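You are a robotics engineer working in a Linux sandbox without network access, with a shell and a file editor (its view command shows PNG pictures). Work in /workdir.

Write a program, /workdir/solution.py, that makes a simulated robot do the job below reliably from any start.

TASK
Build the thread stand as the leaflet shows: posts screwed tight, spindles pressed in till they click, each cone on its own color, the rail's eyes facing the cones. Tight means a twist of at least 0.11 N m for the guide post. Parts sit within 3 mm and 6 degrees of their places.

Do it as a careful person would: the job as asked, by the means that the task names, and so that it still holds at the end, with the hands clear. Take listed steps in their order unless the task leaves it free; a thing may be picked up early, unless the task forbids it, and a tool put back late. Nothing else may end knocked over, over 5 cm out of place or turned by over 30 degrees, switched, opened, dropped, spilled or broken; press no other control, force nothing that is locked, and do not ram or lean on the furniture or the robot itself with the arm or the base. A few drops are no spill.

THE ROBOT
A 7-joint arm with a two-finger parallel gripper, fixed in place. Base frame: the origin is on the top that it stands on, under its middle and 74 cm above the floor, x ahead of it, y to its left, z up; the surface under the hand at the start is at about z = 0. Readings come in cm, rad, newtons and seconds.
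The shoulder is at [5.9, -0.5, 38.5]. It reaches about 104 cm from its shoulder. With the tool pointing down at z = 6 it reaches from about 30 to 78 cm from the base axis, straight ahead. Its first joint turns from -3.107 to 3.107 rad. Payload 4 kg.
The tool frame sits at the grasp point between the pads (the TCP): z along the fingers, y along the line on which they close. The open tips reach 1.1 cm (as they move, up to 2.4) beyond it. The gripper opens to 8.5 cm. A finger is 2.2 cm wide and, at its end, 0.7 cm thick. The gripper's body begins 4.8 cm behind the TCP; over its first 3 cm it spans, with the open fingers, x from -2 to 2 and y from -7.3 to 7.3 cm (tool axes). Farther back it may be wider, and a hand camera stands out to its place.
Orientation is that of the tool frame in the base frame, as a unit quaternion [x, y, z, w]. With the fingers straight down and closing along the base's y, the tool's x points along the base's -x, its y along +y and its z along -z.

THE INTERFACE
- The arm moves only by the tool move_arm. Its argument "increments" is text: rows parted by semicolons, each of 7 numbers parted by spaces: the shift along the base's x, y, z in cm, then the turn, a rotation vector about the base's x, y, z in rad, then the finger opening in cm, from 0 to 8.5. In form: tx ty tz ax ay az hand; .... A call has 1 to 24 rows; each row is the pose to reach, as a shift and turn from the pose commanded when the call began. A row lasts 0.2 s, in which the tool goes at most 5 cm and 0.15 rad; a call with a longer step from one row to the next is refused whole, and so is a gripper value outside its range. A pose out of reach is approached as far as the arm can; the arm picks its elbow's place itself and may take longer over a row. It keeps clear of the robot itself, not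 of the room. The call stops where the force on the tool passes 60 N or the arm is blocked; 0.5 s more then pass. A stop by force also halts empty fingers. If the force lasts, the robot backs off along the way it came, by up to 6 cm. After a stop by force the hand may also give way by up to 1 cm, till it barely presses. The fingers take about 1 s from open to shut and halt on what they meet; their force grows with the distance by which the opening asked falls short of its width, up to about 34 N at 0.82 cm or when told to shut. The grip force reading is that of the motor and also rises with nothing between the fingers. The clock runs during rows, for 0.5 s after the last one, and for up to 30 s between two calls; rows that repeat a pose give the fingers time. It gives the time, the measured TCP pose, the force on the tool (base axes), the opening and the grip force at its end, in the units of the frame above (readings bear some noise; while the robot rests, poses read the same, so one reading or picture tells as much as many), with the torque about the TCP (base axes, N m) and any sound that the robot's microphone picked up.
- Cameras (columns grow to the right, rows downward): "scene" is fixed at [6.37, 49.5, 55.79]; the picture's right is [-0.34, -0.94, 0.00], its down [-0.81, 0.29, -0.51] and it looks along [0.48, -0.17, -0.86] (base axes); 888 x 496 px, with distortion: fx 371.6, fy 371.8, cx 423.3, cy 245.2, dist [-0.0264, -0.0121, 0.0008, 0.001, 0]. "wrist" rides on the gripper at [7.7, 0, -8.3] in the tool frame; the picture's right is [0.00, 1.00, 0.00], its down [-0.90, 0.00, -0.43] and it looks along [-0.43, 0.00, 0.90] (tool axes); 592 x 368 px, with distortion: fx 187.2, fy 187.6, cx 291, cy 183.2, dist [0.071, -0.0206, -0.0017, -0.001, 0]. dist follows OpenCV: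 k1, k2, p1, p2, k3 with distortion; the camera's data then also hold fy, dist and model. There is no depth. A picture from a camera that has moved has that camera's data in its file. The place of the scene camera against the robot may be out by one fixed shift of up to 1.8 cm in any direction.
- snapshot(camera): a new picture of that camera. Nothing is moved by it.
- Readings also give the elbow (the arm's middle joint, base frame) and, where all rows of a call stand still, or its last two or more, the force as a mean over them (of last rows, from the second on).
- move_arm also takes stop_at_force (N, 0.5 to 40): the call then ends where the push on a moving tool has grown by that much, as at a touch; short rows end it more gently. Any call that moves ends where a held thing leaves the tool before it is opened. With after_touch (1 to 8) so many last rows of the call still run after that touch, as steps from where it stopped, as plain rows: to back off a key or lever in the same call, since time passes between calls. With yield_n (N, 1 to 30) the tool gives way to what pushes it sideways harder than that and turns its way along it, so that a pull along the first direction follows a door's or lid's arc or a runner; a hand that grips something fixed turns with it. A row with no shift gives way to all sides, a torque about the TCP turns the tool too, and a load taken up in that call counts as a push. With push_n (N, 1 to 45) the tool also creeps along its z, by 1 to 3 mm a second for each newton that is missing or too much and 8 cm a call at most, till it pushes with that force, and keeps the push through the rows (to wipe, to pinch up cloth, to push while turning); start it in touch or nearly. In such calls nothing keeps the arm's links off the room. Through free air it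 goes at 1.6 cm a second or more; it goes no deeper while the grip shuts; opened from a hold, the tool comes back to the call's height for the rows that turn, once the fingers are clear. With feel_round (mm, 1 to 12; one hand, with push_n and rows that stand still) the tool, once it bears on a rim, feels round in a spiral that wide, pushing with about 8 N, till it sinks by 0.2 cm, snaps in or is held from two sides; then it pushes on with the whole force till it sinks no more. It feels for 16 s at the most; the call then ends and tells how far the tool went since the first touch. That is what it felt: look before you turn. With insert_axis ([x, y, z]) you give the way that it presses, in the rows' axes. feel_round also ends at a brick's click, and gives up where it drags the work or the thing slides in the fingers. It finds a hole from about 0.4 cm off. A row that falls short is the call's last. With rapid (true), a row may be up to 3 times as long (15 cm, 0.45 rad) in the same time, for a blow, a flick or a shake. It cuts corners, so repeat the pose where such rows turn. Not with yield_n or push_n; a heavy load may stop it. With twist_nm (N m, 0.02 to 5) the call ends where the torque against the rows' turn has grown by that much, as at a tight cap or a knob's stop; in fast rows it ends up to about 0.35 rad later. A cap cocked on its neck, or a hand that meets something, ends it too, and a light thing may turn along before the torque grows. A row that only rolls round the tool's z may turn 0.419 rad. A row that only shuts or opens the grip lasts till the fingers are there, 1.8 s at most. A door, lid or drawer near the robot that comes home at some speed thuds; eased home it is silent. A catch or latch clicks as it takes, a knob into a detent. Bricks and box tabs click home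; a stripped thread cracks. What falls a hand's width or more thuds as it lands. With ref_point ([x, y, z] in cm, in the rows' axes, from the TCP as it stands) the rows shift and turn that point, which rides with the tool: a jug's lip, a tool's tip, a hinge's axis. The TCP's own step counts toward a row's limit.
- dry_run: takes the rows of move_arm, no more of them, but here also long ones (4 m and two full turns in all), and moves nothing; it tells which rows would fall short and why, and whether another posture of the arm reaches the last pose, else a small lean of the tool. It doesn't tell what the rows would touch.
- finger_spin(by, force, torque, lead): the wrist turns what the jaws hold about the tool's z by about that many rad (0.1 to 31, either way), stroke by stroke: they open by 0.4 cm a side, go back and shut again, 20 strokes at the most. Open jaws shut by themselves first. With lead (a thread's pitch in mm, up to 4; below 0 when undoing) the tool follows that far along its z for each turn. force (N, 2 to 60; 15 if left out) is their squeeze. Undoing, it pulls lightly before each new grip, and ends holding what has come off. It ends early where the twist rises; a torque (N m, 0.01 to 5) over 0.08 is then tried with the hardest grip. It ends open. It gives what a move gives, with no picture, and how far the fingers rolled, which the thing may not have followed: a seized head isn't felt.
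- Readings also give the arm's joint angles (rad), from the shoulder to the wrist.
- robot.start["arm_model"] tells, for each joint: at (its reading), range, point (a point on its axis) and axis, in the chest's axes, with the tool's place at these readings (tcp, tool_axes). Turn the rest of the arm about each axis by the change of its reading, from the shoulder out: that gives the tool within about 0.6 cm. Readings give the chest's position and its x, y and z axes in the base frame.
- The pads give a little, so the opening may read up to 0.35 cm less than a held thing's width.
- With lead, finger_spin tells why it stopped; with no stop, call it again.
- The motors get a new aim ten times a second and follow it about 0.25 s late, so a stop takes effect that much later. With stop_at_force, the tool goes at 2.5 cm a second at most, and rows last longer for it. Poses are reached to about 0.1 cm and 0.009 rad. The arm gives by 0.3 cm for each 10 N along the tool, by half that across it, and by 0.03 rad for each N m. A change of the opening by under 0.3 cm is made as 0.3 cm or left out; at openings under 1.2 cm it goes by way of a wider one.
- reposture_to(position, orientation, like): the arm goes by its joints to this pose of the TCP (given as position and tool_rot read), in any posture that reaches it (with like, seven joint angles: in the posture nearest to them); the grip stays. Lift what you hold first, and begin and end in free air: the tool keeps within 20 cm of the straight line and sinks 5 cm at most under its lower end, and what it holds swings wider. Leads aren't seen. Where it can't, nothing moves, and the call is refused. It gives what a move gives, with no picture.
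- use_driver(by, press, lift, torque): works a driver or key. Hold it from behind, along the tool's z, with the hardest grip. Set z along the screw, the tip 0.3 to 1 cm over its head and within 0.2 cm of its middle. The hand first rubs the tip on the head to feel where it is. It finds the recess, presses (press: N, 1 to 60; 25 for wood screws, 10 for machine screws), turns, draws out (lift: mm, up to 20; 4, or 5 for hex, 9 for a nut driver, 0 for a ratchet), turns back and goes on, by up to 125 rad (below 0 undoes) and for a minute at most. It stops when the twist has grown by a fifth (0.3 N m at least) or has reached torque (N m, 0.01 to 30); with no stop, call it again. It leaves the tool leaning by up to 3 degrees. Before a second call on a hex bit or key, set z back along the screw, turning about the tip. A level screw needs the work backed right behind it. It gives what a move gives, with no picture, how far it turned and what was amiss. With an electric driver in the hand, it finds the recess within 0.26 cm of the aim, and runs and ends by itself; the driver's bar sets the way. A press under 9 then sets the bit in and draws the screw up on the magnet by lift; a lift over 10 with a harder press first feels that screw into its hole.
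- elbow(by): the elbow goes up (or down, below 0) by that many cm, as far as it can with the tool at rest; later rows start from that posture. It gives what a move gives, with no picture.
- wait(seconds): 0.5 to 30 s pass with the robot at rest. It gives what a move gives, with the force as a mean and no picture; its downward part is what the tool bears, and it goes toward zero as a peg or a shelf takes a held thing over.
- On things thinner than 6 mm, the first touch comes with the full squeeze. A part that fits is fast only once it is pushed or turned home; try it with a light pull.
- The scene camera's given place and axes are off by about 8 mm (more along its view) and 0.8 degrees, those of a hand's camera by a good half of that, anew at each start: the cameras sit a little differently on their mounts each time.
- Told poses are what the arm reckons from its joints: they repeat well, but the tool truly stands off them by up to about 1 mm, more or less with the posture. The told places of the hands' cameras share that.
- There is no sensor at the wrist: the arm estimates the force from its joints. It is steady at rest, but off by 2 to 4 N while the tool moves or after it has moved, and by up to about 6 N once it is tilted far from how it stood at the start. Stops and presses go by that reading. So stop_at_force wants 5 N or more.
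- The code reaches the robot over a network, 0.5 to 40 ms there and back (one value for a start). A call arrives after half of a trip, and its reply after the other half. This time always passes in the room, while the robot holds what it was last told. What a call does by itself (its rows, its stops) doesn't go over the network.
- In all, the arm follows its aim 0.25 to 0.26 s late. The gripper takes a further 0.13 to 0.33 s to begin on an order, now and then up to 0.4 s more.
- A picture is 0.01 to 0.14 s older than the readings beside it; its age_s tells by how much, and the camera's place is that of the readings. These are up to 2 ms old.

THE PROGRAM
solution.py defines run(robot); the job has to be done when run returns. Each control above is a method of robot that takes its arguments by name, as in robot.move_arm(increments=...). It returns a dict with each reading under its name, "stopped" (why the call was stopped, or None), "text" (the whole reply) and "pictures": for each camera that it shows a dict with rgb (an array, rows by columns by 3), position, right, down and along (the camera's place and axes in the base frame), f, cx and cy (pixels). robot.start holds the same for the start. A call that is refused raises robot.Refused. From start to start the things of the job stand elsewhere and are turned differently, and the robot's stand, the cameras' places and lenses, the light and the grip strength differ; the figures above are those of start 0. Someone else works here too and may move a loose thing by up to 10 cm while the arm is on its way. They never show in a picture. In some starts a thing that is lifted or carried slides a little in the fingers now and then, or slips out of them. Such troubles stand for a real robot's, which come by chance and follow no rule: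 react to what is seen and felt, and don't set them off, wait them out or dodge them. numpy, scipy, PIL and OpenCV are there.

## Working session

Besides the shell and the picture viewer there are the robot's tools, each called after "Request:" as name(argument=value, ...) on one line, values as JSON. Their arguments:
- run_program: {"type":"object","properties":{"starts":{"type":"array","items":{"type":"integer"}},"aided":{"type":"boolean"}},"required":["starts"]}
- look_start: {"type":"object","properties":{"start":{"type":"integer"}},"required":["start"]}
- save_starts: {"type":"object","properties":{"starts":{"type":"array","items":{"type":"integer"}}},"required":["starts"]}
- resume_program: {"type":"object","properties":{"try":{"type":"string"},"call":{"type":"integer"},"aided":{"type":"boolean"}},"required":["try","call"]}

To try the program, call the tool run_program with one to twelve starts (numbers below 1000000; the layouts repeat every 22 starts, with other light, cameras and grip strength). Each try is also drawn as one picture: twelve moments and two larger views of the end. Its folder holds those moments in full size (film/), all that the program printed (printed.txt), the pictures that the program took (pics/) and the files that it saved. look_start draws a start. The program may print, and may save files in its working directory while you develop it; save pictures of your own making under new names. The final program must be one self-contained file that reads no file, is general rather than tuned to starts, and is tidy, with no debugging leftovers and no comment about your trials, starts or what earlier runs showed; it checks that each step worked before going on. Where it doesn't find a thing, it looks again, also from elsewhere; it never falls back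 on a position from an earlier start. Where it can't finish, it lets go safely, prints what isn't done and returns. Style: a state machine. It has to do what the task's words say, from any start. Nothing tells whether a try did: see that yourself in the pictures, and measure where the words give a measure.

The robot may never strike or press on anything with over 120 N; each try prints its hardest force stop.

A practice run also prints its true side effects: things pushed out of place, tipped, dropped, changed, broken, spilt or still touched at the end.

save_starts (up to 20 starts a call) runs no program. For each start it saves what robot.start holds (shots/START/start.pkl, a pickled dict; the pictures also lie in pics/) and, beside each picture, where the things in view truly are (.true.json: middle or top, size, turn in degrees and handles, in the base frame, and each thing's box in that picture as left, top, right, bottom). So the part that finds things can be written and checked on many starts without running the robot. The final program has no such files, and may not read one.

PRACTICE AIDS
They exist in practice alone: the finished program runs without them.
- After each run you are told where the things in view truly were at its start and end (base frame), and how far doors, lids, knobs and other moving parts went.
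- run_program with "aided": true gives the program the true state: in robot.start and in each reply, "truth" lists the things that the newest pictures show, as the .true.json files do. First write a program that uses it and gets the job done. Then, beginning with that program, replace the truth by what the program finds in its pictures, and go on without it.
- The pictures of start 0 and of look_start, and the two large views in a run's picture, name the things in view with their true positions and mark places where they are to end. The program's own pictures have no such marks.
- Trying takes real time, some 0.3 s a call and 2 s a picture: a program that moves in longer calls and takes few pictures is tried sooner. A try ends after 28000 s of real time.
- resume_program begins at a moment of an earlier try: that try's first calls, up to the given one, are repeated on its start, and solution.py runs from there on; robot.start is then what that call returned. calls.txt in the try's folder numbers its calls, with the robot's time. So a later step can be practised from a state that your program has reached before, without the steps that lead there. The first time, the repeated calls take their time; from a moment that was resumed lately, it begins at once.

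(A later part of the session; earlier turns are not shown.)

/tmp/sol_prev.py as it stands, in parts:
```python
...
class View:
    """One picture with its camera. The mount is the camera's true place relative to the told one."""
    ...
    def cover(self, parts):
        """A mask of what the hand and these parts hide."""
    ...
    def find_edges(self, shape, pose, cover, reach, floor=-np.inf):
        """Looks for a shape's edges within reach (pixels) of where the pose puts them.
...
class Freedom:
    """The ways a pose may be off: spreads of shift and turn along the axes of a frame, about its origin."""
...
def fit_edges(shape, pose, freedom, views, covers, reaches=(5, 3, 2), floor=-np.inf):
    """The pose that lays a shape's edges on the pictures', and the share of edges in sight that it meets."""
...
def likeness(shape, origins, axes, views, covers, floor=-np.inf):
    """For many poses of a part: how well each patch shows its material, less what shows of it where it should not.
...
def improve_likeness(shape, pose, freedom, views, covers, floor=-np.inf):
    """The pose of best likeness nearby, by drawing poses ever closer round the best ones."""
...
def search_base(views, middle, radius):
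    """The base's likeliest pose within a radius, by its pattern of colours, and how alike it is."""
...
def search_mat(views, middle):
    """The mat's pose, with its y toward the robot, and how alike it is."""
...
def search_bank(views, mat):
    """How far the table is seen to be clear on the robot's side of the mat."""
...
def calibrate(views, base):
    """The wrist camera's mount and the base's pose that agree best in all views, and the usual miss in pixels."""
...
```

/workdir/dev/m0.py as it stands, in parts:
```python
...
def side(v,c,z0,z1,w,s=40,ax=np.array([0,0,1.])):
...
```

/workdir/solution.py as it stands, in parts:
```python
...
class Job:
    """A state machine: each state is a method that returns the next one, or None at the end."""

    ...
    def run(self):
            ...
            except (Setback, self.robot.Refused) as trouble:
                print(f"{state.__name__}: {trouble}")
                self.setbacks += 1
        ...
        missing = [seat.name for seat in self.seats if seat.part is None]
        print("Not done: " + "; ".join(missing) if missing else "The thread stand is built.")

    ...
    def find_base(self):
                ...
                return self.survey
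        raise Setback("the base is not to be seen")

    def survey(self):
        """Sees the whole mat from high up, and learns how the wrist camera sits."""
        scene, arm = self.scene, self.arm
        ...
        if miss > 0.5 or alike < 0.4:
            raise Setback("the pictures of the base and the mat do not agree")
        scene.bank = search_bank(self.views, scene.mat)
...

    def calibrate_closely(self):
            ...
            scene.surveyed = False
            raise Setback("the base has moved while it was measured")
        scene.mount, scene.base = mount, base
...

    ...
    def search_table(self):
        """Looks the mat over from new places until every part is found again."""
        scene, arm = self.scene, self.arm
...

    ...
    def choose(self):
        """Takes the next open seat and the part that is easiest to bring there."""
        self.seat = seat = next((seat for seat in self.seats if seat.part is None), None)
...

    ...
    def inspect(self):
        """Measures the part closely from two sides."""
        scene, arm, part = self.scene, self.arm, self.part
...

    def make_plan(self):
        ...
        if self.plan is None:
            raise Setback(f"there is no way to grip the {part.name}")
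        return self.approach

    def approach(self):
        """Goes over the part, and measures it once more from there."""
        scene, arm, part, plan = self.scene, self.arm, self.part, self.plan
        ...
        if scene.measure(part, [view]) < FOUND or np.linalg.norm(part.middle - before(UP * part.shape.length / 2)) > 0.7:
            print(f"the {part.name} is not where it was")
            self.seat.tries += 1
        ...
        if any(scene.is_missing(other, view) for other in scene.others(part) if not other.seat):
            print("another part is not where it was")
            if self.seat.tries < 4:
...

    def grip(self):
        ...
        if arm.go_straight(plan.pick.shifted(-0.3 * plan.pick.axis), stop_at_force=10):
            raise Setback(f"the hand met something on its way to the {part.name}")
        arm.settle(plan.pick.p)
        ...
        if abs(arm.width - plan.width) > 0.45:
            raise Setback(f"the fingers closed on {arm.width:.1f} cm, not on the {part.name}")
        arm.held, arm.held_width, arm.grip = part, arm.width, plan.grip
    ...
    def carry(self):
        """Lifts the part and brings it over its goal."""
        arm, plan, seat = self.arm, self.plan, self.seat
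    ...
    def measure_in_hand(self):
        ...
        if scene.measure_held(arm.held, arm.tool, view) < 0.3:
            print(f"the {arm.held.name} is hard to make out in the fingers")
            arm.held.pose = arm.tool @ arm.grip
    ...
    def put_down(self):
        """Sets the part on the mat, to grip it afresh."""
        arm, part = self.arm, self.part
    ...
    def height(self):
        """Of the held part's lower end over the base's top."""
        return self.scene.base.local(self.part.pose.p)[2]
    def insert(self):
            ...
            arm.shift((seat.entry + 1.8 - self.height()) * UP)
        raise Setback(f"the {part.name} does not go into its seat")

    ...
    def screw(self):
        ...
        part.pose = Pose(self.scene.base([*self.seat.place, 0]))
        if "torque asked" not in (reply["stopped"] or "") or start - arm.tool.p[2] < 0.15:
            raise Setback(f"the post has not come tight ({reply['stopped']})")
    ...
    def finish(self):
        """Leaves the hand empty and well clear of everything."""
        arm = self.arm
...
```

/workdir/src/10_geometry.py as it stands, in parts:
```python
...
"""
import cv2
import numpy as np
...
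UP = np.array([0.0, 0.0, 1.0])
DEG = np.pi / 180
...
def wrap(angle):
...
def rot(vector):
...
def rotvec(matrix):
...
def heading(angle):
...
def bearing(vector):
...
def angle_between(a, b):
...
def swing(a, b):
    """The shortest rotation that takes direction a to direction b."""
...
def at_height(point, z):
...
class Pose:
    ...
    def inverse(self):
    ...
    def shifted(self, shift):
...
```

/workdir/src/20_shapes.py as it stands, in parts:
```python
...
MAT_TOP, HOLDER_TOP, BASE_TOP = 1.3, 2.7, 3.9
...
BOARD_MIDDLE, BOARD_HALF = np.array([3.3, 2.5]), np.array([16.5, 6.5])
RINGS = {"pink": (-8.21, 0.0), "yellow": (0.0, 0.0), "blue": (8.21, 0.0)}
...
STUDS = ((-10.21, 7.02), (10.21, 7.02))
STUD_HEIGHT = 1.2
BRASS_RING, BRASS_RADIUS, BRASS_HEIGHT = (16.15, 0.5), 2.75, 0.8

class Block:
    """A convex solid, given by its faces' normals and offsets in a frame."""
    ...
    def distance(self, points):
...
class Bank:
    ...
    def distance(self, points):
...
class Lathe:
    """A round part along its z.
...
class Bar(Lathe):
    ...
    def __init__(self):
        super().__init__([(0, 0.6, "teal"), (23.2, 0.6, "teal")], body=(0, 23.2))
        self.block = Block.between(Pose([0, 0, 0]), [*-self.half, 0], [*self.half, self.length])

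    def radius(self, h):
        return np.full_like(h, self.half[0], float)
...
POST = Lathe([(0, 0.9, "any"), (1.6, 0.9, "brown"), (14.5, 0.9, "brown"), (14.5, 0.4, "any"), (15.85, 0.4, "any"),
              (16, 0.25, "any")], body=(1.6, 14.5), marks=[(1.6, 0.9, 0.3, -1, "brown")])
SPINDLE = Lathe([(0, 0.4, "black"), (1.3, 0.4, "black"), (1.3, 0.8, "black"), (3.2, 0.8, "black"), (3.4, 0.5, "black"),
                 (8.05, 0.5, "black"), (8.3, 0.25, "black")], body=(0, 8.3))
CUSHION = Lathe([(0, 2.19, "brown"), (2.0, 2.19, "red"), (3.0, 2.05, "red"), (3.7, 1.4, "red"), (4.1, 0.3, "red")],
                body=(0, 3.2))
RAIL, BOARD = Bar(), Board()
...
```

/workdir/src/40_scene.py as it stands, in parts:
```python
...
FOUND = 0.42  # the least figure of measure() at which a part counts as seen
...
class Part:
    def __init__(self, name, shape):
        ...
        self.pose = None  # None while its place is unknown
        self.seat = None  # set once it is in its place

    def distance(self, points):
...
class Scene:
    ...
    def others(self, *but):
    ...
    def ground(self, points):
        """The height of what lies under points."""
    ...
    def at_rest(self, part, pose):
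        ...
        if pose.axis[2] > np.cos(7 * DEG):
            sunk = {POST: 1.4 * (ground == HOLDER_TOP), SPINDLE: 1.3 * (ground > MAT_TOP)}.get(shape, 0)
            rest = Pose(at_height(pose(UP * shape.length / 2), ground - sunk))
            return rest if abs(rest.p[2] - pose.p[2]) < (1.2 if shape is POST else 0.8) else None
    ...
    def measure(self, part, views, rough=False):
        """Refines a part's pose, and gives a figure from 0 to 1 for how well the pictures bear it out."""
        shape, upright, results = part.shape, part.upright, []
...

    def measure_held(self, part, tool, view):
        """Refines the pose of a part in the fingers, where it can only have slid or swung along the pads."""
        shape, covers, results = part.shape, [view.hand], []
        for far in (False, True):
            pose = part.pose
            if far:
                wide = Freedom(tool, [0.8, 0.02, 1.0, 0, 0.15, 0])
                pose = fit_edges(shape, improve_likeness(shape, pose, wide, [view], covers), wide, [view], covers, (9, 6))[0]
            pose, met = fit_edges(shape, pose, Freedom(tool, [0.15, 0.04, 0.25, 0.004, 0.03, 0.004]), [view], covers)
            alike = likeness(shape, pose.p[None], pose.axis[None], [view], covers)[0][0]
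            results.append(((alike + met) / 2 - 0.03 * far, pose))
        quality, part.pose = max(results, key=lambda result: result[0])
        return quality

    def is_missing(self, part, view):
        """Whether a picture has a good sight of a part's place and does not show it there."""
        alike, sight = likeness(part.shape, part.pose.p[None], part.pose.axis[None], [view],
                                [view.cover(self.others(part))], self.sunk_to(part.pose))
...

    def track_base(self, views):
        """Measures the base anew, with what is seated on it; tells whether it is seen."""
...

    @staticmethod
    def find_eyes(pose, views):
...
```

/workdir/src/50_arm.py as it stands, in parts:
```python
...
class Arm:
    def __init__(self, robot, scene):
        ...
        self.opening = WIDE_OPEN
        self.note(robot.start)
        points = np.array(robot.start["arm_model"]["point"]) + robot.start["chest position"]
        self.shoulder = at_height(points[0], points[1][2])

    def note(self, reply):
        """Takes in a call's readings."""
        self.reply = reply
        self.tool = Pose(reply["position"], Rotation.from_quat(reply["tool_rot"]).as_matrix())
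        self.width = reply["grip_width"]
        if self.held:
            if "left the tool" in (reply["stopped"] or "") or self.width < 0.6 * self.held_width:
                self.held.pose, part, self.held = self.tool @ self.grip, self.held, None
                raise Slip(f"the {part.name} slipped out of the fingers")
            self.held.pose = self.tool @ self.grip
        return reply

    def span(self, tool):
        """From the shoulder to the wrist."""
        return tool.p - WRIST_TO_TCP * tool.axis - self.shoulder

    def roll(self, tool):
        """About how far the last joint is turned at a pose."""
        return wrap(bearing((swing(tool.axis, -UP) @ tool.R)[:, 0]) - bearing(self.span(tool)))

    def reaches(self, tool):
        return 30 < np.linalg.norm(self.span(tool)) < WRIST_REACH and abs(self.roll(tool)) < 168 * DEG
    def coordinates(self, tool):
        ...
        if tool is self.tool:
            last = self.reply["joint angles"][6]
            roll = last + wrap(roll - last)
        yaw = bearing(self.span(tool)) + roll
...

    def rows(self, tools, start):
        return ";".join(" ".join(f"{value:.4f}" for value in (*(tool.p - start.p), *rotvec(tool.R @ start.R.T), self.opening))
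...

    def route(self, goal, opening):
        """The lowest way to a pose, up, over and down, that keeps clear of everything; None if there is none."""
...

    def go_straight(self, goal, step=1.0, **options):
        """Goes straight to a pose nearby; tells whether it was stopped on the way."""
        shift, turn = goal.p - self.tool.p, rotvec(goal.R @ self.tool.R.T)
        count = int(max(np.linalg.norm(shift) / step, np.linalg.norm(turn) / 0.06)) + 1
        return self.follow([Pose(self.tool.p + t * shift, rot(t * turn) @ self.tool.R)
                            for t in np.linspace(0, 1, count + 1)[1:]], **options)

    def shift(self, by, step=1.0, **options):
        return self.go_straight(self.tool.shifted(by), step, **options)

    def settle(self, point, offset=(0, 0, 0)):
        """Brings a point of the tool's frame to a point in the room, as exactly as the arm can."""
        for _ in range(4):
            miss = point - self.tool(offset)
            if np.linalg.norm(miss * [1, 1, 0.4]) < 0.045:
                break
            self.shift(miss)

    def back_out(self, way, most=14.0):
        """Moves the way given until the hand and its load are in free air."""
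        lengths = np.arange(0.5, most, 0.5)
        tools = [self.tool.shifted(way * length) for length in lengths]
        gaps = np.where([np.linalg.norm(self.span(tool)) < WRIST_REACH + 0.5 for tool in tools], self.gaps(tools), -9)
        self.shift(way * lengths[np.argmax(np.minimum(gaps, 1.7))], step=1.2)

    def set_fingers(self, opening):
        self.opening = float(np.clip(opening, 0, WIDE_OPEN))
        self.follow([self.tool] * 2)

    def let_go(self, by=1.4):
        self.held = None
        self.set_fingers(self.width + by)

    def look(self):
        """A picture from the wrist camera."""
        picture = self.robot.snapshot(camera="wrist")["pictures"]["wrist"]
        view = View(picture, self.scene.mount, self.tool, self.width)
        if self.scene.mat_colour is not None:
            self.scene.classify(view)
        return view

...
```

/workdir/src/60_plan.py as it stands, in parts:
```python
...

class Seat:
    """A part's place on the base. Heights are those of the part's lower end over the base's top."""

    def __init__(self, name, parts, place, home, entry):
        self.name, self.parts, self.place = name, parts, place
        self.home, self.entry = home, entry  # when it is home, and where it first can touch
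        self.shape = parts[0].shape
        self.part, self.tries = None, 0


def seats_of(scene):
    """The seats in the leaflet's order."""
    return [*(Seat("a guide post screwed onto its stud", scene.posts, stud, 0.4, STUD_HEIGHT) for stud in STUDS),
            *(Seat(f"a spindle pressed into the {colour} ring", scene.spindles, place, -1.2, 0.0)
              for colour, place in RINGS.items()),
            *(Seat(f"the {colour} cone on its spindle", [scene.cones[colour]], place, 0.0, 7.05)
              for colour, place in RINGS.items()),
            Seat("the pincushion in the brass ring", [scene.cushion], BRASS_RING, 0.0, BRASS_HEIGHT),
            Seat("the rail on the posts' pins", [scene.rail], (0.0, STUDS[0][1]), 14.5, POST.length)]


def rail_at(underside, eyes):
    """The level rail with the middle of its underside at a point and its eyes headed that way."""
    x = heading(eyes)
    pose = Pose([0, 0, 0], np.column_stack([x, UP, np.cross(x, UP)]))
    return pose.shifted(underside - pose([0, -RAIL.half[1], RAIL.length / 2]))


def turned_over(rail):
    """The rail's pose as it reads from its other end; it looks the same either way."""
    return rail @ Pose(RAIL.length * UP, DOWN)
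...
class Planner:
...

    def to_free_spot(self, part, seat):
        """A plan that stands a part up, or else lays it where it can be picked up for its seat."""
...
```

```bash
cd /workdir; python3 - <<'EOF'
def sub(f, old, new):
    s=open(f).read(); assert s.count(old)==1,(f,old,s.count(old)); open(f,'w').write(s.replace(old,new))
def between(f, a, b, new):
    s=open(f).read(); i=s.index(a); j=s.index(b,i) if b else len(s); open(f,'w').write(s[:i]+new+s[j:])

between('src/20_shapes.py','SPINDLE = Lathe(','CUSHION = Lathe(','''SPINDLE = Lathe([(0, 0.28, "black"), (0.15, 0.4, "black"), (1.3, 0.4, "black"), (1.3, 0.8, "black"),
                 (3.2, 0.8, "black"), (3.4, 0.5, "black"), (8.05, 0.5, "black"), (8.3, 0.3, "black")], body=(0, 8.3))
''')
sub('src/20_shapes.py','''        self.block = Block.between(Pose([0, 0, 0]), [*-self.half, 0], [*self.half, self.length])
''','''        self.block = Block.between(Pose([0, 0, 0]), [*-self.half, 0], [*self.half, self.length])
        self.hole_centres = np.outer(self.holes, UP)
''')
f='src/40_scene.py'
sub(f,'''        self.seat = None  # set once it is in its place
''','''        self.home = False  # whether it was felt or heard to go all the way into its seat
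        self.done = False  # and then seen to stay there
''')
sub(f,'''            sunk = {POST: 1.4 * (ground == HOLDER_TOP), SPINDLE: 1.3 * (ground > MAT_TOP)}.get(shape, 0)
''','''            sunk = {(POST, HOLDER_TOP): 1.4, (POST, BASE_TOP): 0 if part.home else -THREAD,
                    (SPINDLE, HOLDER_TOP): 1.3, (SPINDLE, BASE_TOP): 1.25}.get((shape, ground), 0)
''')
sub('src/20_shapes.py','STUD_HEIGHT = 1.2\n','STUD_HEIGHT, THREAD = 1.2, 0.4  # the thread takes a post down the last of the way\n')
between(f,'    def measure_held','    def is_missing','''    def measure_held(self, part, tool, view):
        """Refines the pose of a part in the fingers, where it can only have slid or swung along the pads."""
        shape, covers, floor, results = part.shape, [view.hand], self.sunk_to(part.pose), []
        for far in (False, True):
            pose = part.pose
            if far:
                wide = Freedom(tool, [0.8, 0.02, 1.0, 0, 0.15, 0])
                pose = improve_likeness(shape, pose, wide, [view], covers, floor)
                pose = fit_edges(shape, pose, wide, [view], covers, (9, 6), floor)[0]
            narrow = Freedom(tool, [0.15, 0.04, 0.25, 0.004, 0.03, 0.004])
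            pose, met = fit_edges(shape, pose, narrow, [view], covers, floor=floor)
            alike = likeness(shape, pose.p[None], pose.axis[None], [view], covers, floor)[0][0]
            results.append(((alike + met) / 2 - 0.04 * far, pose))
        quality, part.pose = max(results, key=lambda result: result[0])
        return quality

''')
between(f,'    def track_base','    @staticmethod','''    def move_base(self, pose):
        for part in self.others():
            if part.done:
                part.pose = pose @ self.base.inverse() @ part.pose
        self.base = pose

    def track_base(self, views):
        """Measures the base anew, and shifts what is fixed on it; tells whether it is seen."""
        known = self.base
        for moved in (False, True):
            if moved:
                guess = search_base(views, known.p, 16)[0]
                self.move_base(Pose(at_height(guess.p, known.p[2]), guess.R))
            covers = [view.cover(self.others()) for view in views]
            if sum(view.find_edges(BOARD, self.base, cover, 2)[3] for view, cover in zip(views, covers)) < 50:
                break
            base, met = fit_edges(BOARD, self.base, Freedom(self.base, [0.5, 0.5, 0, 0, 0, 0.03]), views, covers,
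                                  (12, 8, 5, 3, 2) if moved else (5, 3, 2))
            if met > 0.55:
                self.move_base(base)
                return True
        self.move_base(known)
        return False

''')

f='src/50_arm.py'
between(f,'        self.note(robot.start)','    def span','''        self.note(robot.start)
        self.aim = self.tool  # the pose commanded, round which the measured one scatters
        points = np.array(robot.start["arm_model"]["point"]) + robot.start["chest position"]
        self.shoulder = at_height(points[0], points[1][2])

    def note(self, reply, aim=None):
        """Takes in the readings after a call that was to end at the aim."""
        self.tool = Pose(reply["position"], Rotation.from_quat(reply["tool_rot"]).as_matrix())
        self.joints, self.width = reply["joint angles"], reply["grip_width"]
        self.force, self.stopped = np.array(reply["contact_force"]), reply.get("stopped") or ""
        self.aim = self.tool if self.stopped or aim is None else aim
        miss = self.aim.inverse() @ self.tool
        if abs(self.force[2]) < 4 and (np.linalg.norm(miss.p) > 0.17 or np.linalg.norm(rotvec(miss.R)) > 0.015):
            self.aim = self.tool
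        part = self.held
        if part:
            part.pose = self.tool @ self.grip
            if part.shape is SPINDLE and any(sound in str(reply.get("heard")) for sound in ("snap", "click")):
                part.home = True
            if "left the tool" in self.stopped or self.width < 0.6 * self.held_width:
                self.held, part.pose = None, Pose(at_height(part.pose.p, self.scene.ground(part.pose.p)), part.pose.R)
                raise Slip(f"the {part.name} slipped out of the fingers")
        return reply

''')
sub(f,'''            last = self.reply["joint angles"][6]
            roll = last + wrap(roll - last)''','''            roll = self.joints[6] + wrap(roll - self.joints[6])''')
between(f,'    def rows','    def route','''    def rows(self, tools):
        steps = [(*(tool.p - self.aim.p), *rotvec(tool.R @ self.aim.R.T), self.opening) for tool in tools]
        return ";".join(" ".join(f"{value:.4f}" for value in step) for step in steps)

    def follow(self, tools, **options):
        """Moves through poses a row apart; tells whether it was stopped on the way."""
        for i in range(0, len(tools), 24):
            self.note(self.robot.move_arm(increments=self.rows(tools[i:i + 24]), **options), tools[i:i + 24][-1])
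            if self.stopped:
                return True
        return False

    def can_follow(self, tools):
        """Asks the robot whether it could go through these poses."""
        picked = [tools[i] for i in np.unique(np.linspace(0, len(tools) - 1, 24).round().astype(int))]
        try:
            return "fall short" not in self.robot.dry_run(increments=self.rows(picked))["text"]
        except self.robot.Refused:
            return False

''')
between(f,'    def go_straight','    def look(self)','''    def go_straight(self, goal, step=1.0, **options):
        """Goes straight to a pose nearby; tells whether it was stopped on the way."""
        shift, turn = goal.p - self.aim.p, rotvec(goal.R @ self.aim.R.T)
        count = int(max(np.linalg.norm(shift) / step, np.linalg.norm(turn) / 0.06)) + 1
        return self.follow([Pose(self.aim.p + t * shift, rot(t * turn) @ self.aim.R)
                            for t in np.linspace(0, 1, count + 1)[1:]], **options)

    def shift(self, by, step=1.0, **options):
        return self.go_straight(self.aim.shifted(by), step, **options)

    def bring(self, own, point, turn=np.eye(3)):
        """Brings a point of the tool's frame to a point nearby, turning the tool as well."""
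        goal = Pose(point - turn @ self.tool.R @ own, turn @ self.aim.R)
        self.go_straight(goal)
        if self.aim is self.tool and not self.stopped:
            self.go_straight(goal)

    def lower(self, by, force):
        """Goes down to a touch that is due after so far, slowly at the last; tells whether it touched."""
        depths = np.r_[np.arange(by - 1.0, 0.2, -0.45)[::-1], np.arange(by + 1.0, max(by - 0.9, 0.05), -0.2)[::-1]]
        return self.follow([self.aim.shifted(-depth * UP) for depth in depths], stop_at_force=force)

    def back_out(self, way, most=14.0):
        """Moves the way given until the hand and its load are in free air."""
        lengths = np.arange(0.5, most, 0.5)
        tools = [self.tool.shifted(way * length) for length in lengths]
        gaps = np.where([np.linalg.norm(self.span(tool)) < WRIST_REACH + 0.5 for tool in tools], self.gaps(tools), -9)
        self.go_straight(Pose(tools[np.argmax(np.minimum(gaps, 1.7))].p, self.aim.R), step=1.2)

    def set_fingers(self, opening):
        self.opening = float(np.clip(opening, 0, WIDE_OPEN))
        self.follow([self.aim] * 2)

    def let_go(self):
        self.held = None
        self.set_fingers(self.width + 1.3)

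    def right_elbow(self):
        """Brings the elbow back up if it has wandered to one side."""
        if abs(self.joints[2]) > 0.8:
            self.note(self.robot.elbow(by=15), self.aim)

''')

f='src/60_plan.py'
between(f,'class Seat','def rail_at','''class Seat:
    """A part's place on the base. Heights are those of the part's lower end over the base's top."""

    def __init__(self, name, parts, place, entry, sunk, home):
        self.name, self.parts, self.place, self.shape = name, parts, place, parts[0].shape
        self.entry, self.sunk, self.home = entry, sunk, home  # at the first touch; surely in; as far as it is pushed
        self.part, self.tries = None, 0

    def holds(self, part, base):
        """Whether a part is in this seat, fastened or not."""
        pose = base.inverse() @ part.pose
        if self.shape is RAIL:
            holes = np.array(sorted(pose(RAIL.hole_centres), key=lambda hole: hole[0]))
            return pose.R[1, 0] < 0 and np.abs(holes - np.c_[STUDS, [self.home + RAIL.half[1]] * 2]).max() < 0.5
        play = 0.5 if self.shape in (POST, SPINDLE, CUSHION) else 0.3
        return tilt_of_part(pose) < 5 * DEG and pose.p[2] < self.sunk and np.linalg.norm(pose.p[:2] - self.place) < play


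def seats_of(scene):
    """The seats in the leaflet's order."""
    return [*(Seat("a guide post screwed onto its stud", scene.posts, stud, STUD_HEIGHT, 0.75, THREAD) for stud in STUDS),
            *(Seat(f"a spindle pressed into the {colour} ring", scene.spindles, place, 0.0, -0.7, -1.2)
              for colour, place in RINGS.items()),
            *(Seat(f"the {colour} cone on its spindle", [scene.cones[colour]], place, 7.0, 0.6, 0.0)
              for colour, place in RINGS.items()),
            Seat("the pincushion in the brass ring", [scene.cushion], BRASS_RING, BRASS_HEIGHT, 0.3, 0.0),
            Seat("the rail on the posts' pins", [scene.rail], (0.0, STUDS[0][1]), POST.length, 14.85, 14.5)]


'''.replace('tilt_of_part(pose)','angle_between(pose.axis, UP)'))
sub(f,'''    def to_free_spot(self''','''    def onward(self, part, seat=None):
        """A plan for the part in the fingers: to the seat if it can go there as it is held, or else to a free spot."""
        plan = Plan(self.arm.tool, self.arm.grip, self.arm.width)
        place = seat and self.best_place(part, plan, self.seat_goals(seat), seat.entry - seat.home)
        plan.seated = bool(place)
        for lying in ([True] if part.shape is RAIL else [False, True]):
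            place = place or self.best_place(part, plan, self.free_goals(part, lying), 0)
        if not place:
            raise Setback(f"there is no place for the {part.name}")
        plan.goal = place[1]
        return plan

    def to_free_spot(self''')
EOF
cat > src/70_job.py <<'EOF'

# ---------------------------------------------------------------- the job

MOST_STEPS, MOST_TRIES, MOST_TOUCHES = 500, 14, 7  # in all; fresh starts for a seat; goes at a seat with one grip
HOVER = 1.8  # of a carried part over its first touch
TIGHT, POST_TORQUE = 0.11, 0.25  # N m
HARDEST_PRESS = 48


def dither(count):
    """Level shifts that wind outward from none, for a part that misses its seat."""
    return 0.05 * np.sqrt(count) * heading(2.4 * count)


class Job:
    """A state machine: each state is a method that returns the next one, or None at the end."""

    def __init__(self, robot):
        self.robot, self.scene = robot, Scene()
        self.arm = Arm(robot, self.scene)
        self.planner = Planner(self.arm)
        self.seats = seats_of(self.scene)
        self.seat = self.part = self.plan = self.inspected = None
        self.views = []
        self.touches = self.surveys = self.final_checks = 0

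    def run(self):
        state, steps = self.find_base, 0
        while state:
            steps += 1
            try:
                state = state() if steps < MOST_STEPS else self.finish()
            except (Setback, self.robot.Refused) as trouble:
                print(f"{state.__name__}: {trouble}")
                state = self.recover if steps < MOST_STEPS + 3 else None
        missing = [seat.name for seat in self.seats if seat.part is None]
        print("Not done: " + "; ".join(missing) if missing else "The thread stand is built.")

    # -- getting to know the table

    def find_base(self):
        scene, arm = self.scene, self.arm
        self.surveys += 1
        if self.surveys > 4:
            return self.finish
        fixed = View(self.robot.snapshot(camera="scene")["pictures"]["scene"], np.zeros(6))
        aim = fixed.pose.p - fixed.pose.axis * fixed.pose.p[2] / fixed.pose.axis[2]
        scene.base, alike = search_base([fixed], aim, 40)
        here, there = bearing(arm.tool.p - arm.shoulder), bearing(aim - arm.shoulder)
        targets = [at_height(arm.shoulder, 0) + 58 * heading(a) for a in (there, here, 2 * there - here)]
        for target in ([scene.base.p] if alike > 0.75 else []) + targets:
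            self.views = [arm.look_at(target, 40, 0, 15 * DEG)]
            scene.base, alike = search_base(self.views, target, 35)
            if alike > 0.75:
                return self.survey
        raise Setback("the base is not to be seen")

    def survey(self):
        """Sees the whole mat from high up, and learns how the wrist camera sits."""
        scene, arm = self.scene, self.arm
        middle = scene.base([*BOARD_MIDDLE, 0])
        sideways = heading(bearing(middle - arm.shoulder) + np.pi / 2)
        for offset, roll, pitch in ((-24, 0, 15), (-8, 90, 0), (8, -90, 0), (24, 0, 15), (34, 0, 25)):
            self.views.append(arm.look_at(middle + offset * sideways, 37, roll * DEG, pitch * DEG))
        scene.learn_colour(self.views)
        for view in self.views:
            scene.classify(view)
        scene.mount, scene.base, miss = calibrate(self.views, scene.base)
        scene.mat, alike = search_mat(self.views, middle)
        if miss > 0.5 or alike < 0.4:
            raise Setback("the pictures of the base and the mat do not agree")
        scene.bank = search_bank(self.views, scene.mat)
        self.find_parts()
        scene.holders = []
        scene.add_holder(scene.posts)
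        scene.add_holder(scene.spindles)
        scene.surveyed = True
        return self.calibrate_closely

    def calibrate_closely(self):
        scene = self.scene
        close = [self.arm.look_at(scene.base.p, 20, roll * DEG, pitch * DEG)
                 for roll, pitch in ((-90, 0), (0, 12), (90, 0), (90, -24))]
        mount, base, miss = calibrate(self.views + close, scene.base)
        if miss > 0.35:
            scene.surveyed = False
            raise Setback("the base has moved while it was measured")
        scene.mount, scene.base = mount, base
        for part in scene.others():
            scene.measure(part, self.views)
        return self.choose if all(part.pose for part in scene.parts) else self.search_table

    def find_parts(self):
        """Checks every loose part against the last views, then looks for those not seen; tells whether all are."""
        scene = self.scene
        for part in scene.others():
            if not part.done and any(scene.is_missing(part, view) for view in self.views):
                part.pose = None
        for part in scene.parts:
            if part.pose is None:
                scene.search(part, self.views)
        return all(part.pose for part in scene.parts)

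    def search_table(self):
        """Looks the mat over from new places until every part is found again."""
        scene, arm = self.scene, self.arm
        for stations in (((0, 0, 0), (26, 0, 0), (-26, 0, 0)),
                         ((-38, 0, 45), (-10, -8, -90), (14, -8, 90), (42, 0, -45)),
                         ((24, 10, 90), (0, 12, -90), (-24, 10, 90))):
            self.views = [arm.look_at(scene.mat([x, y, 0]), 37, roll * DEG, 12 * DEG * (roll == 0))
                          for x, y, roll in stations]
            scene.track_base(self.views)
            if self.find_parts():
                break
        return self.choose

    # -- picking a part up

    def choose(self):
        """Takes the next open seat and the part that is easiest to bring there."""
        base = self.scene.base
        self.seat = seat = next((seat for seat in self.seats if seat.part is None), None)
        if seat is None:
            return self.check_all
        seat.tries += 1
        parts = [part for part in seat.parts if part.pose and not part.done]
        if not parts:
            seat.tries += 3
            return self.search_table if seat.tries <= MOST_TRIES else self.finish
        self.part = part = min(parts, key=lambda part: (not seat.holds(part, base), not part.upright,
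                                                        np.linalg.norm(part.middle - base([*seat.place, 0]))))
        if part.home and seat.holds(part, base):
            return self.accept
        if seat.tries > MOST_TRIES:
            return self.finish
        self.arm.right_elbow()
        return self.make_plan if part.upright or part is self.inspected else self.inspect

    def inspect(self):
        """Measures the part closely from two sides."""
        scene, arm, part = self.scene, self.arm, self.part
        self.views = []
        for _ in range(2):
            self.views.append(arm.look_at(part.middle, 24, pitch=12 * DEG, unlike=self.views))
        scene.track_base(self.views)
        if scene.measure(part, self.views, rough=True) < 0.6 and not scene.search(part, self.views, part.middle, 30):
            return self.search_table
        self.inspected = part
        return self.choose if self.find_parts() or self.seat.tries > 3 else self.search_table

    def make_plan(self):
        part, seat, planner = self.part, self.seat, self.planner
        self.inspected = None
        if seat.shape in (POST, SPINDLE) and seat.holds(part, self.scene.base):
            self.plan = planner.in_place(part)
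        else:
            self.plan = (planner.to_seat(part, seat) or planner.to_free_spot(part, seat) or [None, None])[1]
        if self.plan is None:
            raise Setback(f"there is no way to grip the {part.name}")
        return self.approach

    def approach(self):
        """Goes over the part, and measures it once more from there."""
        scene, arm, part, plan = self.scene, self.arm, self.part, self.plan
        hold = part.pose.inverse() @ plan.pick
        gates = [plan.pick.shifted(-back * plan.pick.axis) for back in np.arange(5, 12)]
        tips = np.array([part.distance(gate([0, 0, 2.4])) for gate in gates])
        gate = gates[np.argmax(np.minimum(tips, 3))]
        arm.travel(arm.line([arm.coordinates(gate)] * 2, 1)[0], plan.opening)
        view, before, middle = arm.look(), part.pose, part.middle
        scene.track_base([view])
        if scene.measure(part, [view]) < FOUND or np.linalg.norm(part.middle - middle) > 0.7:
            print(f"the {part.name} is not where it was")
            return self.inspect
        if self.seat.tries < 4 and any(scene.is_missing(other, view) for other in scene.others(part) if not other.done):
            print("another part is not where it was")
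            return self.search_table
        if part.upright:
            part.pose = Pose(part.pose.p, swing(before.axis, part.pose.axis) @ before.R)
            plan.pick = plan.pick.shifted(part.pose(hold.p) - plan.pick.p)
            grip = plan.pick.inverse() @ part.pose
            plan.grip = Pose(grip.p * [1, 0, 1], swing(grip.axis, grip.axis * [1, 0, 1]) @ grip.R)
        else:
            plan.pick = part.pose @ hold
        return self.grip

    def grip(self):
        arm, part, plan = self.arm, self.part, self.plan
        back = (plan.pick.p - arm.tool.p) @ plan.pick.axis
        arm.go_straight(plan.pick.shifted(-min(back, 5) * plan.pick.axis))
        if arm.go_straight(plan.pick, step=0.5, stop_at_force=10):
            raise Setback(f"the hand met something on its way to the {part.name}")
        arm.set_fingers(0)
        if abs(arm.width - plan.width) > 0.45:
            raise Setback(f"the fingers closed on {arm.width:.1f} cm, not on the {part.name}")
        arm.held, arm.held_width, arm.grip = part, arm.width, plan.grip
        part.pose, part.home, self.touches = arm.tool @ arm.grip, False, 0
        return self.carry if plan.goal else self.sink

    # -- bringing it to its seat

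    def carry(self):
        """Lifts the part and brings it over its goal."""
        arm, seat = self.arm, self.seat
        if arm.gaps([arm.tool])[0] < 1.2:
            arm.back_out(UP)
        if self.plan.seated:
            self.plan = self.planner.onward(self.part, seat)
        rise = HOVER + (seat.entry - seat.home if self.plan.seated else 0)
        arm.travel((self.plan.goal @ arm.grip.inverse()).shifted(rise * UP))
        return self.align if self.plan.seated else self.put_down

    def measure_in_hand(self):
        """Measures how the part lies in the fingers, and gives the picture."""
        arm = self.arm
        view = arm.look()
        if self.scene.measure_held(arm.held, arm.tool, view) < 0.3:
            print(f"the {arm.held.name} is hard to make out in the fingers")
            arm.held.pose = arm.tool @ arm.grip
        arm.grip = arm.tool.inverse() @ arm.held.pose
        return view

    def put_down(self):
        """Sets the part on the mat, to grip it afresh."""
        arm, part, goal = self.arm, self.part, self.plan.goal
        self.measure_in_hand()
        arm.bring(arm.grip.p, part.pose.p, swing(part.pose.axis, goal.axis))
        arm.lower(max(part.pose.p[2] - goal.p[2], 0), 7)
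        self.withdraw()
        return self.inspect

    def withdraw(self):
        self.arm.let_go()
        self.arm.back_out(-self.arm.tool.axis)

    def height(self):
        """Of the held part's lower end over the base's top."""
        return self.part.pose.p[2] - self.scene.base.p[2]

    def align(self):
        """Measures part and base in one picture, and brings the part upright to just over its seat."""
        scene, arm, part, seat = self.scene, self.arm, self.part, self.seat
        self.touches += 1
        if self.touches > MOST_TOUCHES:
            raise Setback(f"the {part.name} does not go into its seat")
        scene.track_base([self.measure_in_hand()])
        if seat.shape is RAIL:
            foot, axis = UP * RAIL.length / 2, part.pose.R[:, 1] * np.sign(part.pose.R[2, 1])
            goal = scene.base([*seat.place, seat.entry + RAIL.half[1] + HOVER])
        else:
            foot, axis = np.zeros(3), part.pose.axis
            goal = scene.base([*seat.place, seat.entry + 0.5]) + dither(self.touches - 1)
        lean = angle_between(axis, UP)
        if lean > 5 * DEG or np.linalg.norm((part.pose(foot) - goal)[:2]) > 1.5:
            print(f"the {part.name} has slid in the fingers, or the base has moved")
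            return self.carry
        if lean > 1 * DEG:
            arm.bring(arm.grip(foot), part.pose(foot), swing(axis, UP))
        if seat.shape is RAIL:
            return self.mount_rail
        arm.bring(arm.grip(foot), goal)
        return self.sink

    def sink(self):
        """Pushes a round part gently down into its seat, feeling for the way if it bears on a rim."""
        arm, part, seat = self.arm, self.part, self.seat
        arm.lower(max(self.height() - seat.home, 0), 9)
        if self.height() > seat.sunk and seat.shape in (POST, SPINDLE, CUSHION):
            arm.follow([arm.aim] * 2, push_n=12, feel_round=3, insert_axis=[0, 0, -1])
        if self.height() > seat.sunk:
            self.measure_in_hand()
        if self.height() > seat.sunk:
            arm.go_straight(Pose(arm.tool.p + (seat.entry + HOVER - self.height()) * UP, arm.aim.R), step=0.6)
            return self.align
        if not arm.stopped:
            arm.go_straight(arm.tool)
        if seat.shape not in (POST, SPINDLE):
            part.home = True
        if part.home or tilt_of(arm.tool) > 6 * DEG or np.linalg.norm(arm.grip.inverse().p[:2]) > 0.4:
            return self.release
        return self.screw if seat.shape is POST else self.press

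    def screw(self):
        arm, part = self.arm, self.part
        arm.held = None
        for _ in range(4):
            arm.note(self.robot.finger_spin(by=31, lead=1.0, torque=POST_TORQUE))
            arm.opening = arm.width
            if arm.stopped:
                break
        slipping = re.search(r"at about ([0-9.]+) N m", arm.stopped)
        part.home = "torque asked" in arm.stopped or bool(slipping and float(slipping.group(1)) > 1.4 * TIGHT)
        if not part.home:
            raise Setback(f"the post has not come tight: {arm.stopped}")
        return self.release

    def press(self):
        """Presses harder and harder till the click, giving way to the side; with no click, tries a light pull."""
        arm, part = self.arm, self.part
        start, slack = arm.aim, arm.force
        while not part.home and not arm.stopped_hard and (arm.force - slack)[2] < HARDEST_PRESS and (start.p - arm.aim.p)[2] < 5:
            arm.shift(0.015 * (arm.force - slack) * [1, 1, 0] - 0.35 * UP, step=0.2)
        bottom = Pose(arm.tool.p, start.R)
        if not part.home:
            arm.go_straight(bottom.shifted(0.6 * UP), step=0.4)
            part.home = arm.tool.p[2] - bottom.p[2] < 0.35
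        arm.go_straight(bottom, step=0.6)
        return self.release

    def find_pins(self):
        """The tops of the two pins in the order of the rail's holes, from a look past the rail at the nearer post."""
        scene, arm, rail = self.scene, self.arm, self.part
        sides = [arm.aim.shifted(side * scene.base.R[:, 1]) for side in (-3.2, 3.2)]
        arm.go_straight(sides[np.argmax(np.minimum(arm.gaps(sides), 1.5) + [arm.reaches(side) for side in sides])])
        view = arm.look()
        scene.track_base([view])
        pins = scene.base(np.c_[STUDS, [POST.length] * 2])
        pins = pins if (pins[1] - pins[0]) @ rail.pose.axis > 0 else pins[::-1]
        post = min(scene.posts, key=lambda post: np.linalg.norm(post.middle - view.pose.p))
        if scene.measure(post, [view]) > FOUND:
            offset = min(post.pose(UP * POST.length) - pins, key=np.linalg.norm)
            pins = pins + offset * [1, 1, 0] * (np.linalg.norm(offset) < 0.5)
        return pins

    def mount_rail(self):
        """Lowers the rail onto the pins; an end that bears on its pin is lifted a little and tried beside."""
        arm, rail, seat = self.arm, self.part, self.seat
        pins, middle = self.find_pins(), UP * RAIL.length / 2
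        for count in range(13):
            holes = rail.pose(RAIL.hole_centres)
            heights = holes[:, 2] - RAIL.half[1] - self.scene.base.p[2]
            if heights.max() < seat.sunk:
                rail.home = True
                return self.release
            free = heights > seat.entry - 0.5
            lift = seat.entry + 0.35 - heights[free].min() if free.any() else 0.2
            aims = np.where(free[:, None], pins + dither(count), holes)
            for _ in range(3):
                turn = wrap(bearing(aims[1] - aims[0]) - bearing(rail.pose.axis))
                arm.bring(arm.grip(middle), at_height(aims.mean(0), holes[:, 2].mean() + lift), rot(turn * UP))
                if abs(wrap(bearing(aims[1] - aims[0]) - bearing(rail.pose.axis))) < 0.004:
                    break
            arm.lower(heights.mean() + lift - seat.home, 6 if free.any() else 12)
            self.measure_in_hand()
        arm.shift((seat.entry + HOVER - heights.min()) * UP, step=0.4)
        self.touches += 1
        return self.align

    def release(self):
        """Lets go, backs off and sees whether the part has stayed in its seat."""
        scene, part = self.scene, self.part
        if part.shape is POST:
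            part.pose = Pose(scene.base([*self.seat.place, 0 if part.home else THREAD]))
        self.withdraw()
        view = self.arm.look()
        scene.track_base([view])
        if scene.measure(part, [view]) > FOUND and self.seat.holds(part, scene.base):
            return self.choose
        print(f"the {part.name} is not plainly in its seat")
        return self.inspect

    def accept(self):
        self.seat.part, self.part.done = self.part, True
        return self.choose

    def check_all(self):
        """Looks the whole stand over, and opens again any seat that does not show its part."""
        scene, arm = self.scene, self.arm
        self.final_checks += 1
        self.views = []
        for _ in range(2):
            self.views.append(arm.look_at(scene.base([*BOARD_MIDDLE, 6]), 30, pitch=12 * DEG, unlike=self.views))
        scene.track_base(self.views)
        for self.seat in self.seats:
            self.part = part = self.seat.part
            if part.shape is SPINDLE:
                continue
            if scene.measure(part, self.views, rough=part.shape is RAIL) < FOUND or not self.seat.holds(part, scene.base):
                print(f"the {part.name} is not plainly in its seat")
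                if self.final_checks < 4:
                    self.seat.part, part.done = None, False
                    return self.inspect
        return self.finish

    # -- when things go wrong

    def let_down(self):
        """Lowers what is held till it rests, lets go and gets the hand clear."""
        arm = self.arm
        if arm.held:
            arm.lower(max(arm.held.pose.p[2] - self.scene.ground(arm.held.pose.p), 0), 8)
        self.withdraw()

    def recover(self):
        """Gets the hand empty and clear, and takes stock."""
        if self.arm.held and self.plan.seated:
            self.plan.seated = False
            self.plan = self.planner.onward(self.part)
            return self.carry
        self.let_down()
        if not self.scene.surveyed:
            return self.find_base
        if self.part and self.part.pose and not self.part.done and self.part is not self.inspected:
            self.inspected = self.part
            return self.inspect
        return self.choose

    def finish(self):
        """Leaves the hand empty and well clear of everything."""
        if self.arm.held or self.arm.gaps([self.arm.tool])[0] < 1.5:
            self.let_down()
        return None


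def run(robot):
    Job(robot).run()
EOF
sed -i 's/^import cv2$/import re\n\nimport cv2/' src/10_geometry.py; head -14 src/10_geometry.py
```

```text
"""Builds the thread stand: posts, spindles, cones, pincushion, rail.

Lengths are in cm, angles in rad, forces in N, all in the robot's base frame.
"""
import re

import cv2
import numpy as np
from scipy.ndimage import gaussian_filter1d, minimum_filter1d
from scipy.optimize import least_squares
from scipy.spatial.transform import Rotation

# ---------------------------------------------------------------- geometry
```

```bash
cd /workdir && ls -la . src dev && wc -l src/*.py dev/*.py && cat build.sh
```

```text
.:
total 144
drwxr-xr-x 10 agent agent  4096 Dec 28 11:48 .
drwxr-xr-x 22 root  root   4096 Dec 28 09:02 ..
drwxr-xr-x  2 agent agent  4096 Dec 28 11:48 __pycache__
-rwxr-xr-x  1 agent agent   170 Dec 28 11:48 build.sh
drwxr-xr-x  2 agent agent  4096 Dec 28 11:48 dev
-rw-r--r--  1 agent agent   543 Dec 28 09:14 mont.py
drwxr-xr-x  2 agent agent  4096 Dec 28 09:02 pics
drwxr-xr-x 27 agent agent  4096 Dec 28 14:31 runs
drwxr-xr-x 42 agent agent  4096 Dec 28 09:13 shots
-rwxr-xr-x  1 agent agent    69 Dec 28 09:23 show.sh
-rw-r--r--  1 agent agent 84521 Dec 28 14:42 solution.py
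drwxr-xr-x  2 agent agent  4096 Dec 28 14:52 src
drwxr-xr-x  3 agent agent  4096 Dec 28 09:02 start0
-rw-r--r--  1 agent agent   689 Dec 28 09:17 up.py
drwxr-xr-x  2 agent agent  4096 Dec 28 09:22 v

dev:
total 52
drwxr-xr-x  2 agent agent 4096 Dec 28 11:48 .
drwxr-xr-x 10 agent agent 4096 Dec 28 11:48 ..
-rw-r--r--  1 agent agent 1569 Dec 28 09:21 ba0.py
-rw-r--r--  1 agent agent 8135 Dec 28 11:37 cal.pkl
-rw-r--r--  1 agent agent  292 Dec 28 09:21 cal5.pkl
-rw-r--r--  1 agent agent  161 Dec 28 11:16 d0.py
-rw-r--r--  1 agent agent 1099 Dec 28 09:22 g1.py
-rw-r--r--  1 agent agent 2961 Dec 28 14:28 lib.py
-rw-r--r--  1 agent agent 2917 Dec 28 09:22 m0.py
-rw-r--r--  1 agent agent 4294 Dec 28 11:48 patch.py
-rw-r--r--  1 agent agent 2417 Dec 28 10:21 x0.py

src:
total 104
drwxr-xr-x  2 agent agent  4096 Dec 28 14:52 .
drwxr-xr-x 10 agent agent  4096 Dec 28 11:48 ..
-rw-r--r--  1 agent agent  2524 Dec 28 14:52 10_geometry.py
-rw-r--r--  1 agent agent 11470 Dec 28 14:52 20_shapes.py
-rw-r--r--  1 agent agent 16641 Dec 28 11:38 30_vision.py
-rw-r--r--  1 agent agent 13761 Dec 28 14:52 40_scene.py
-rw-r--r--  1 agent agent 11167 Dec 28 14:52 50_arm.py
-rw-r--r--  1 agent agent 11310 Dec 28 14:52 60_plan.py
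-rw-r--r--  1 agent agent 19530 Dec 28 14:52 70_job.py
   101 src/10_geometry.py
   227 src/20_shapes.py
   298 src/30_vision.py
   238 src/40_scene.py
   221 src/50_arm.py
   210 src/60_plan.py
   416 src/70_job.py
    29 dev/ba0.py
     2 dev/d0.py
    17 dev/g1.py
    43 dev/lib.py
    44 dev/m0.py
    67 dev/patch.py
    42 dev/x0.py
  1955 total
#!/bin/bash
cd /workdir; cat src/*.py > solution.py
if [ "$1" != final ]; then cat dev/patch.py >> solution.py; fi
python3 -m py_compile solution.py && wc -l solution.py
```

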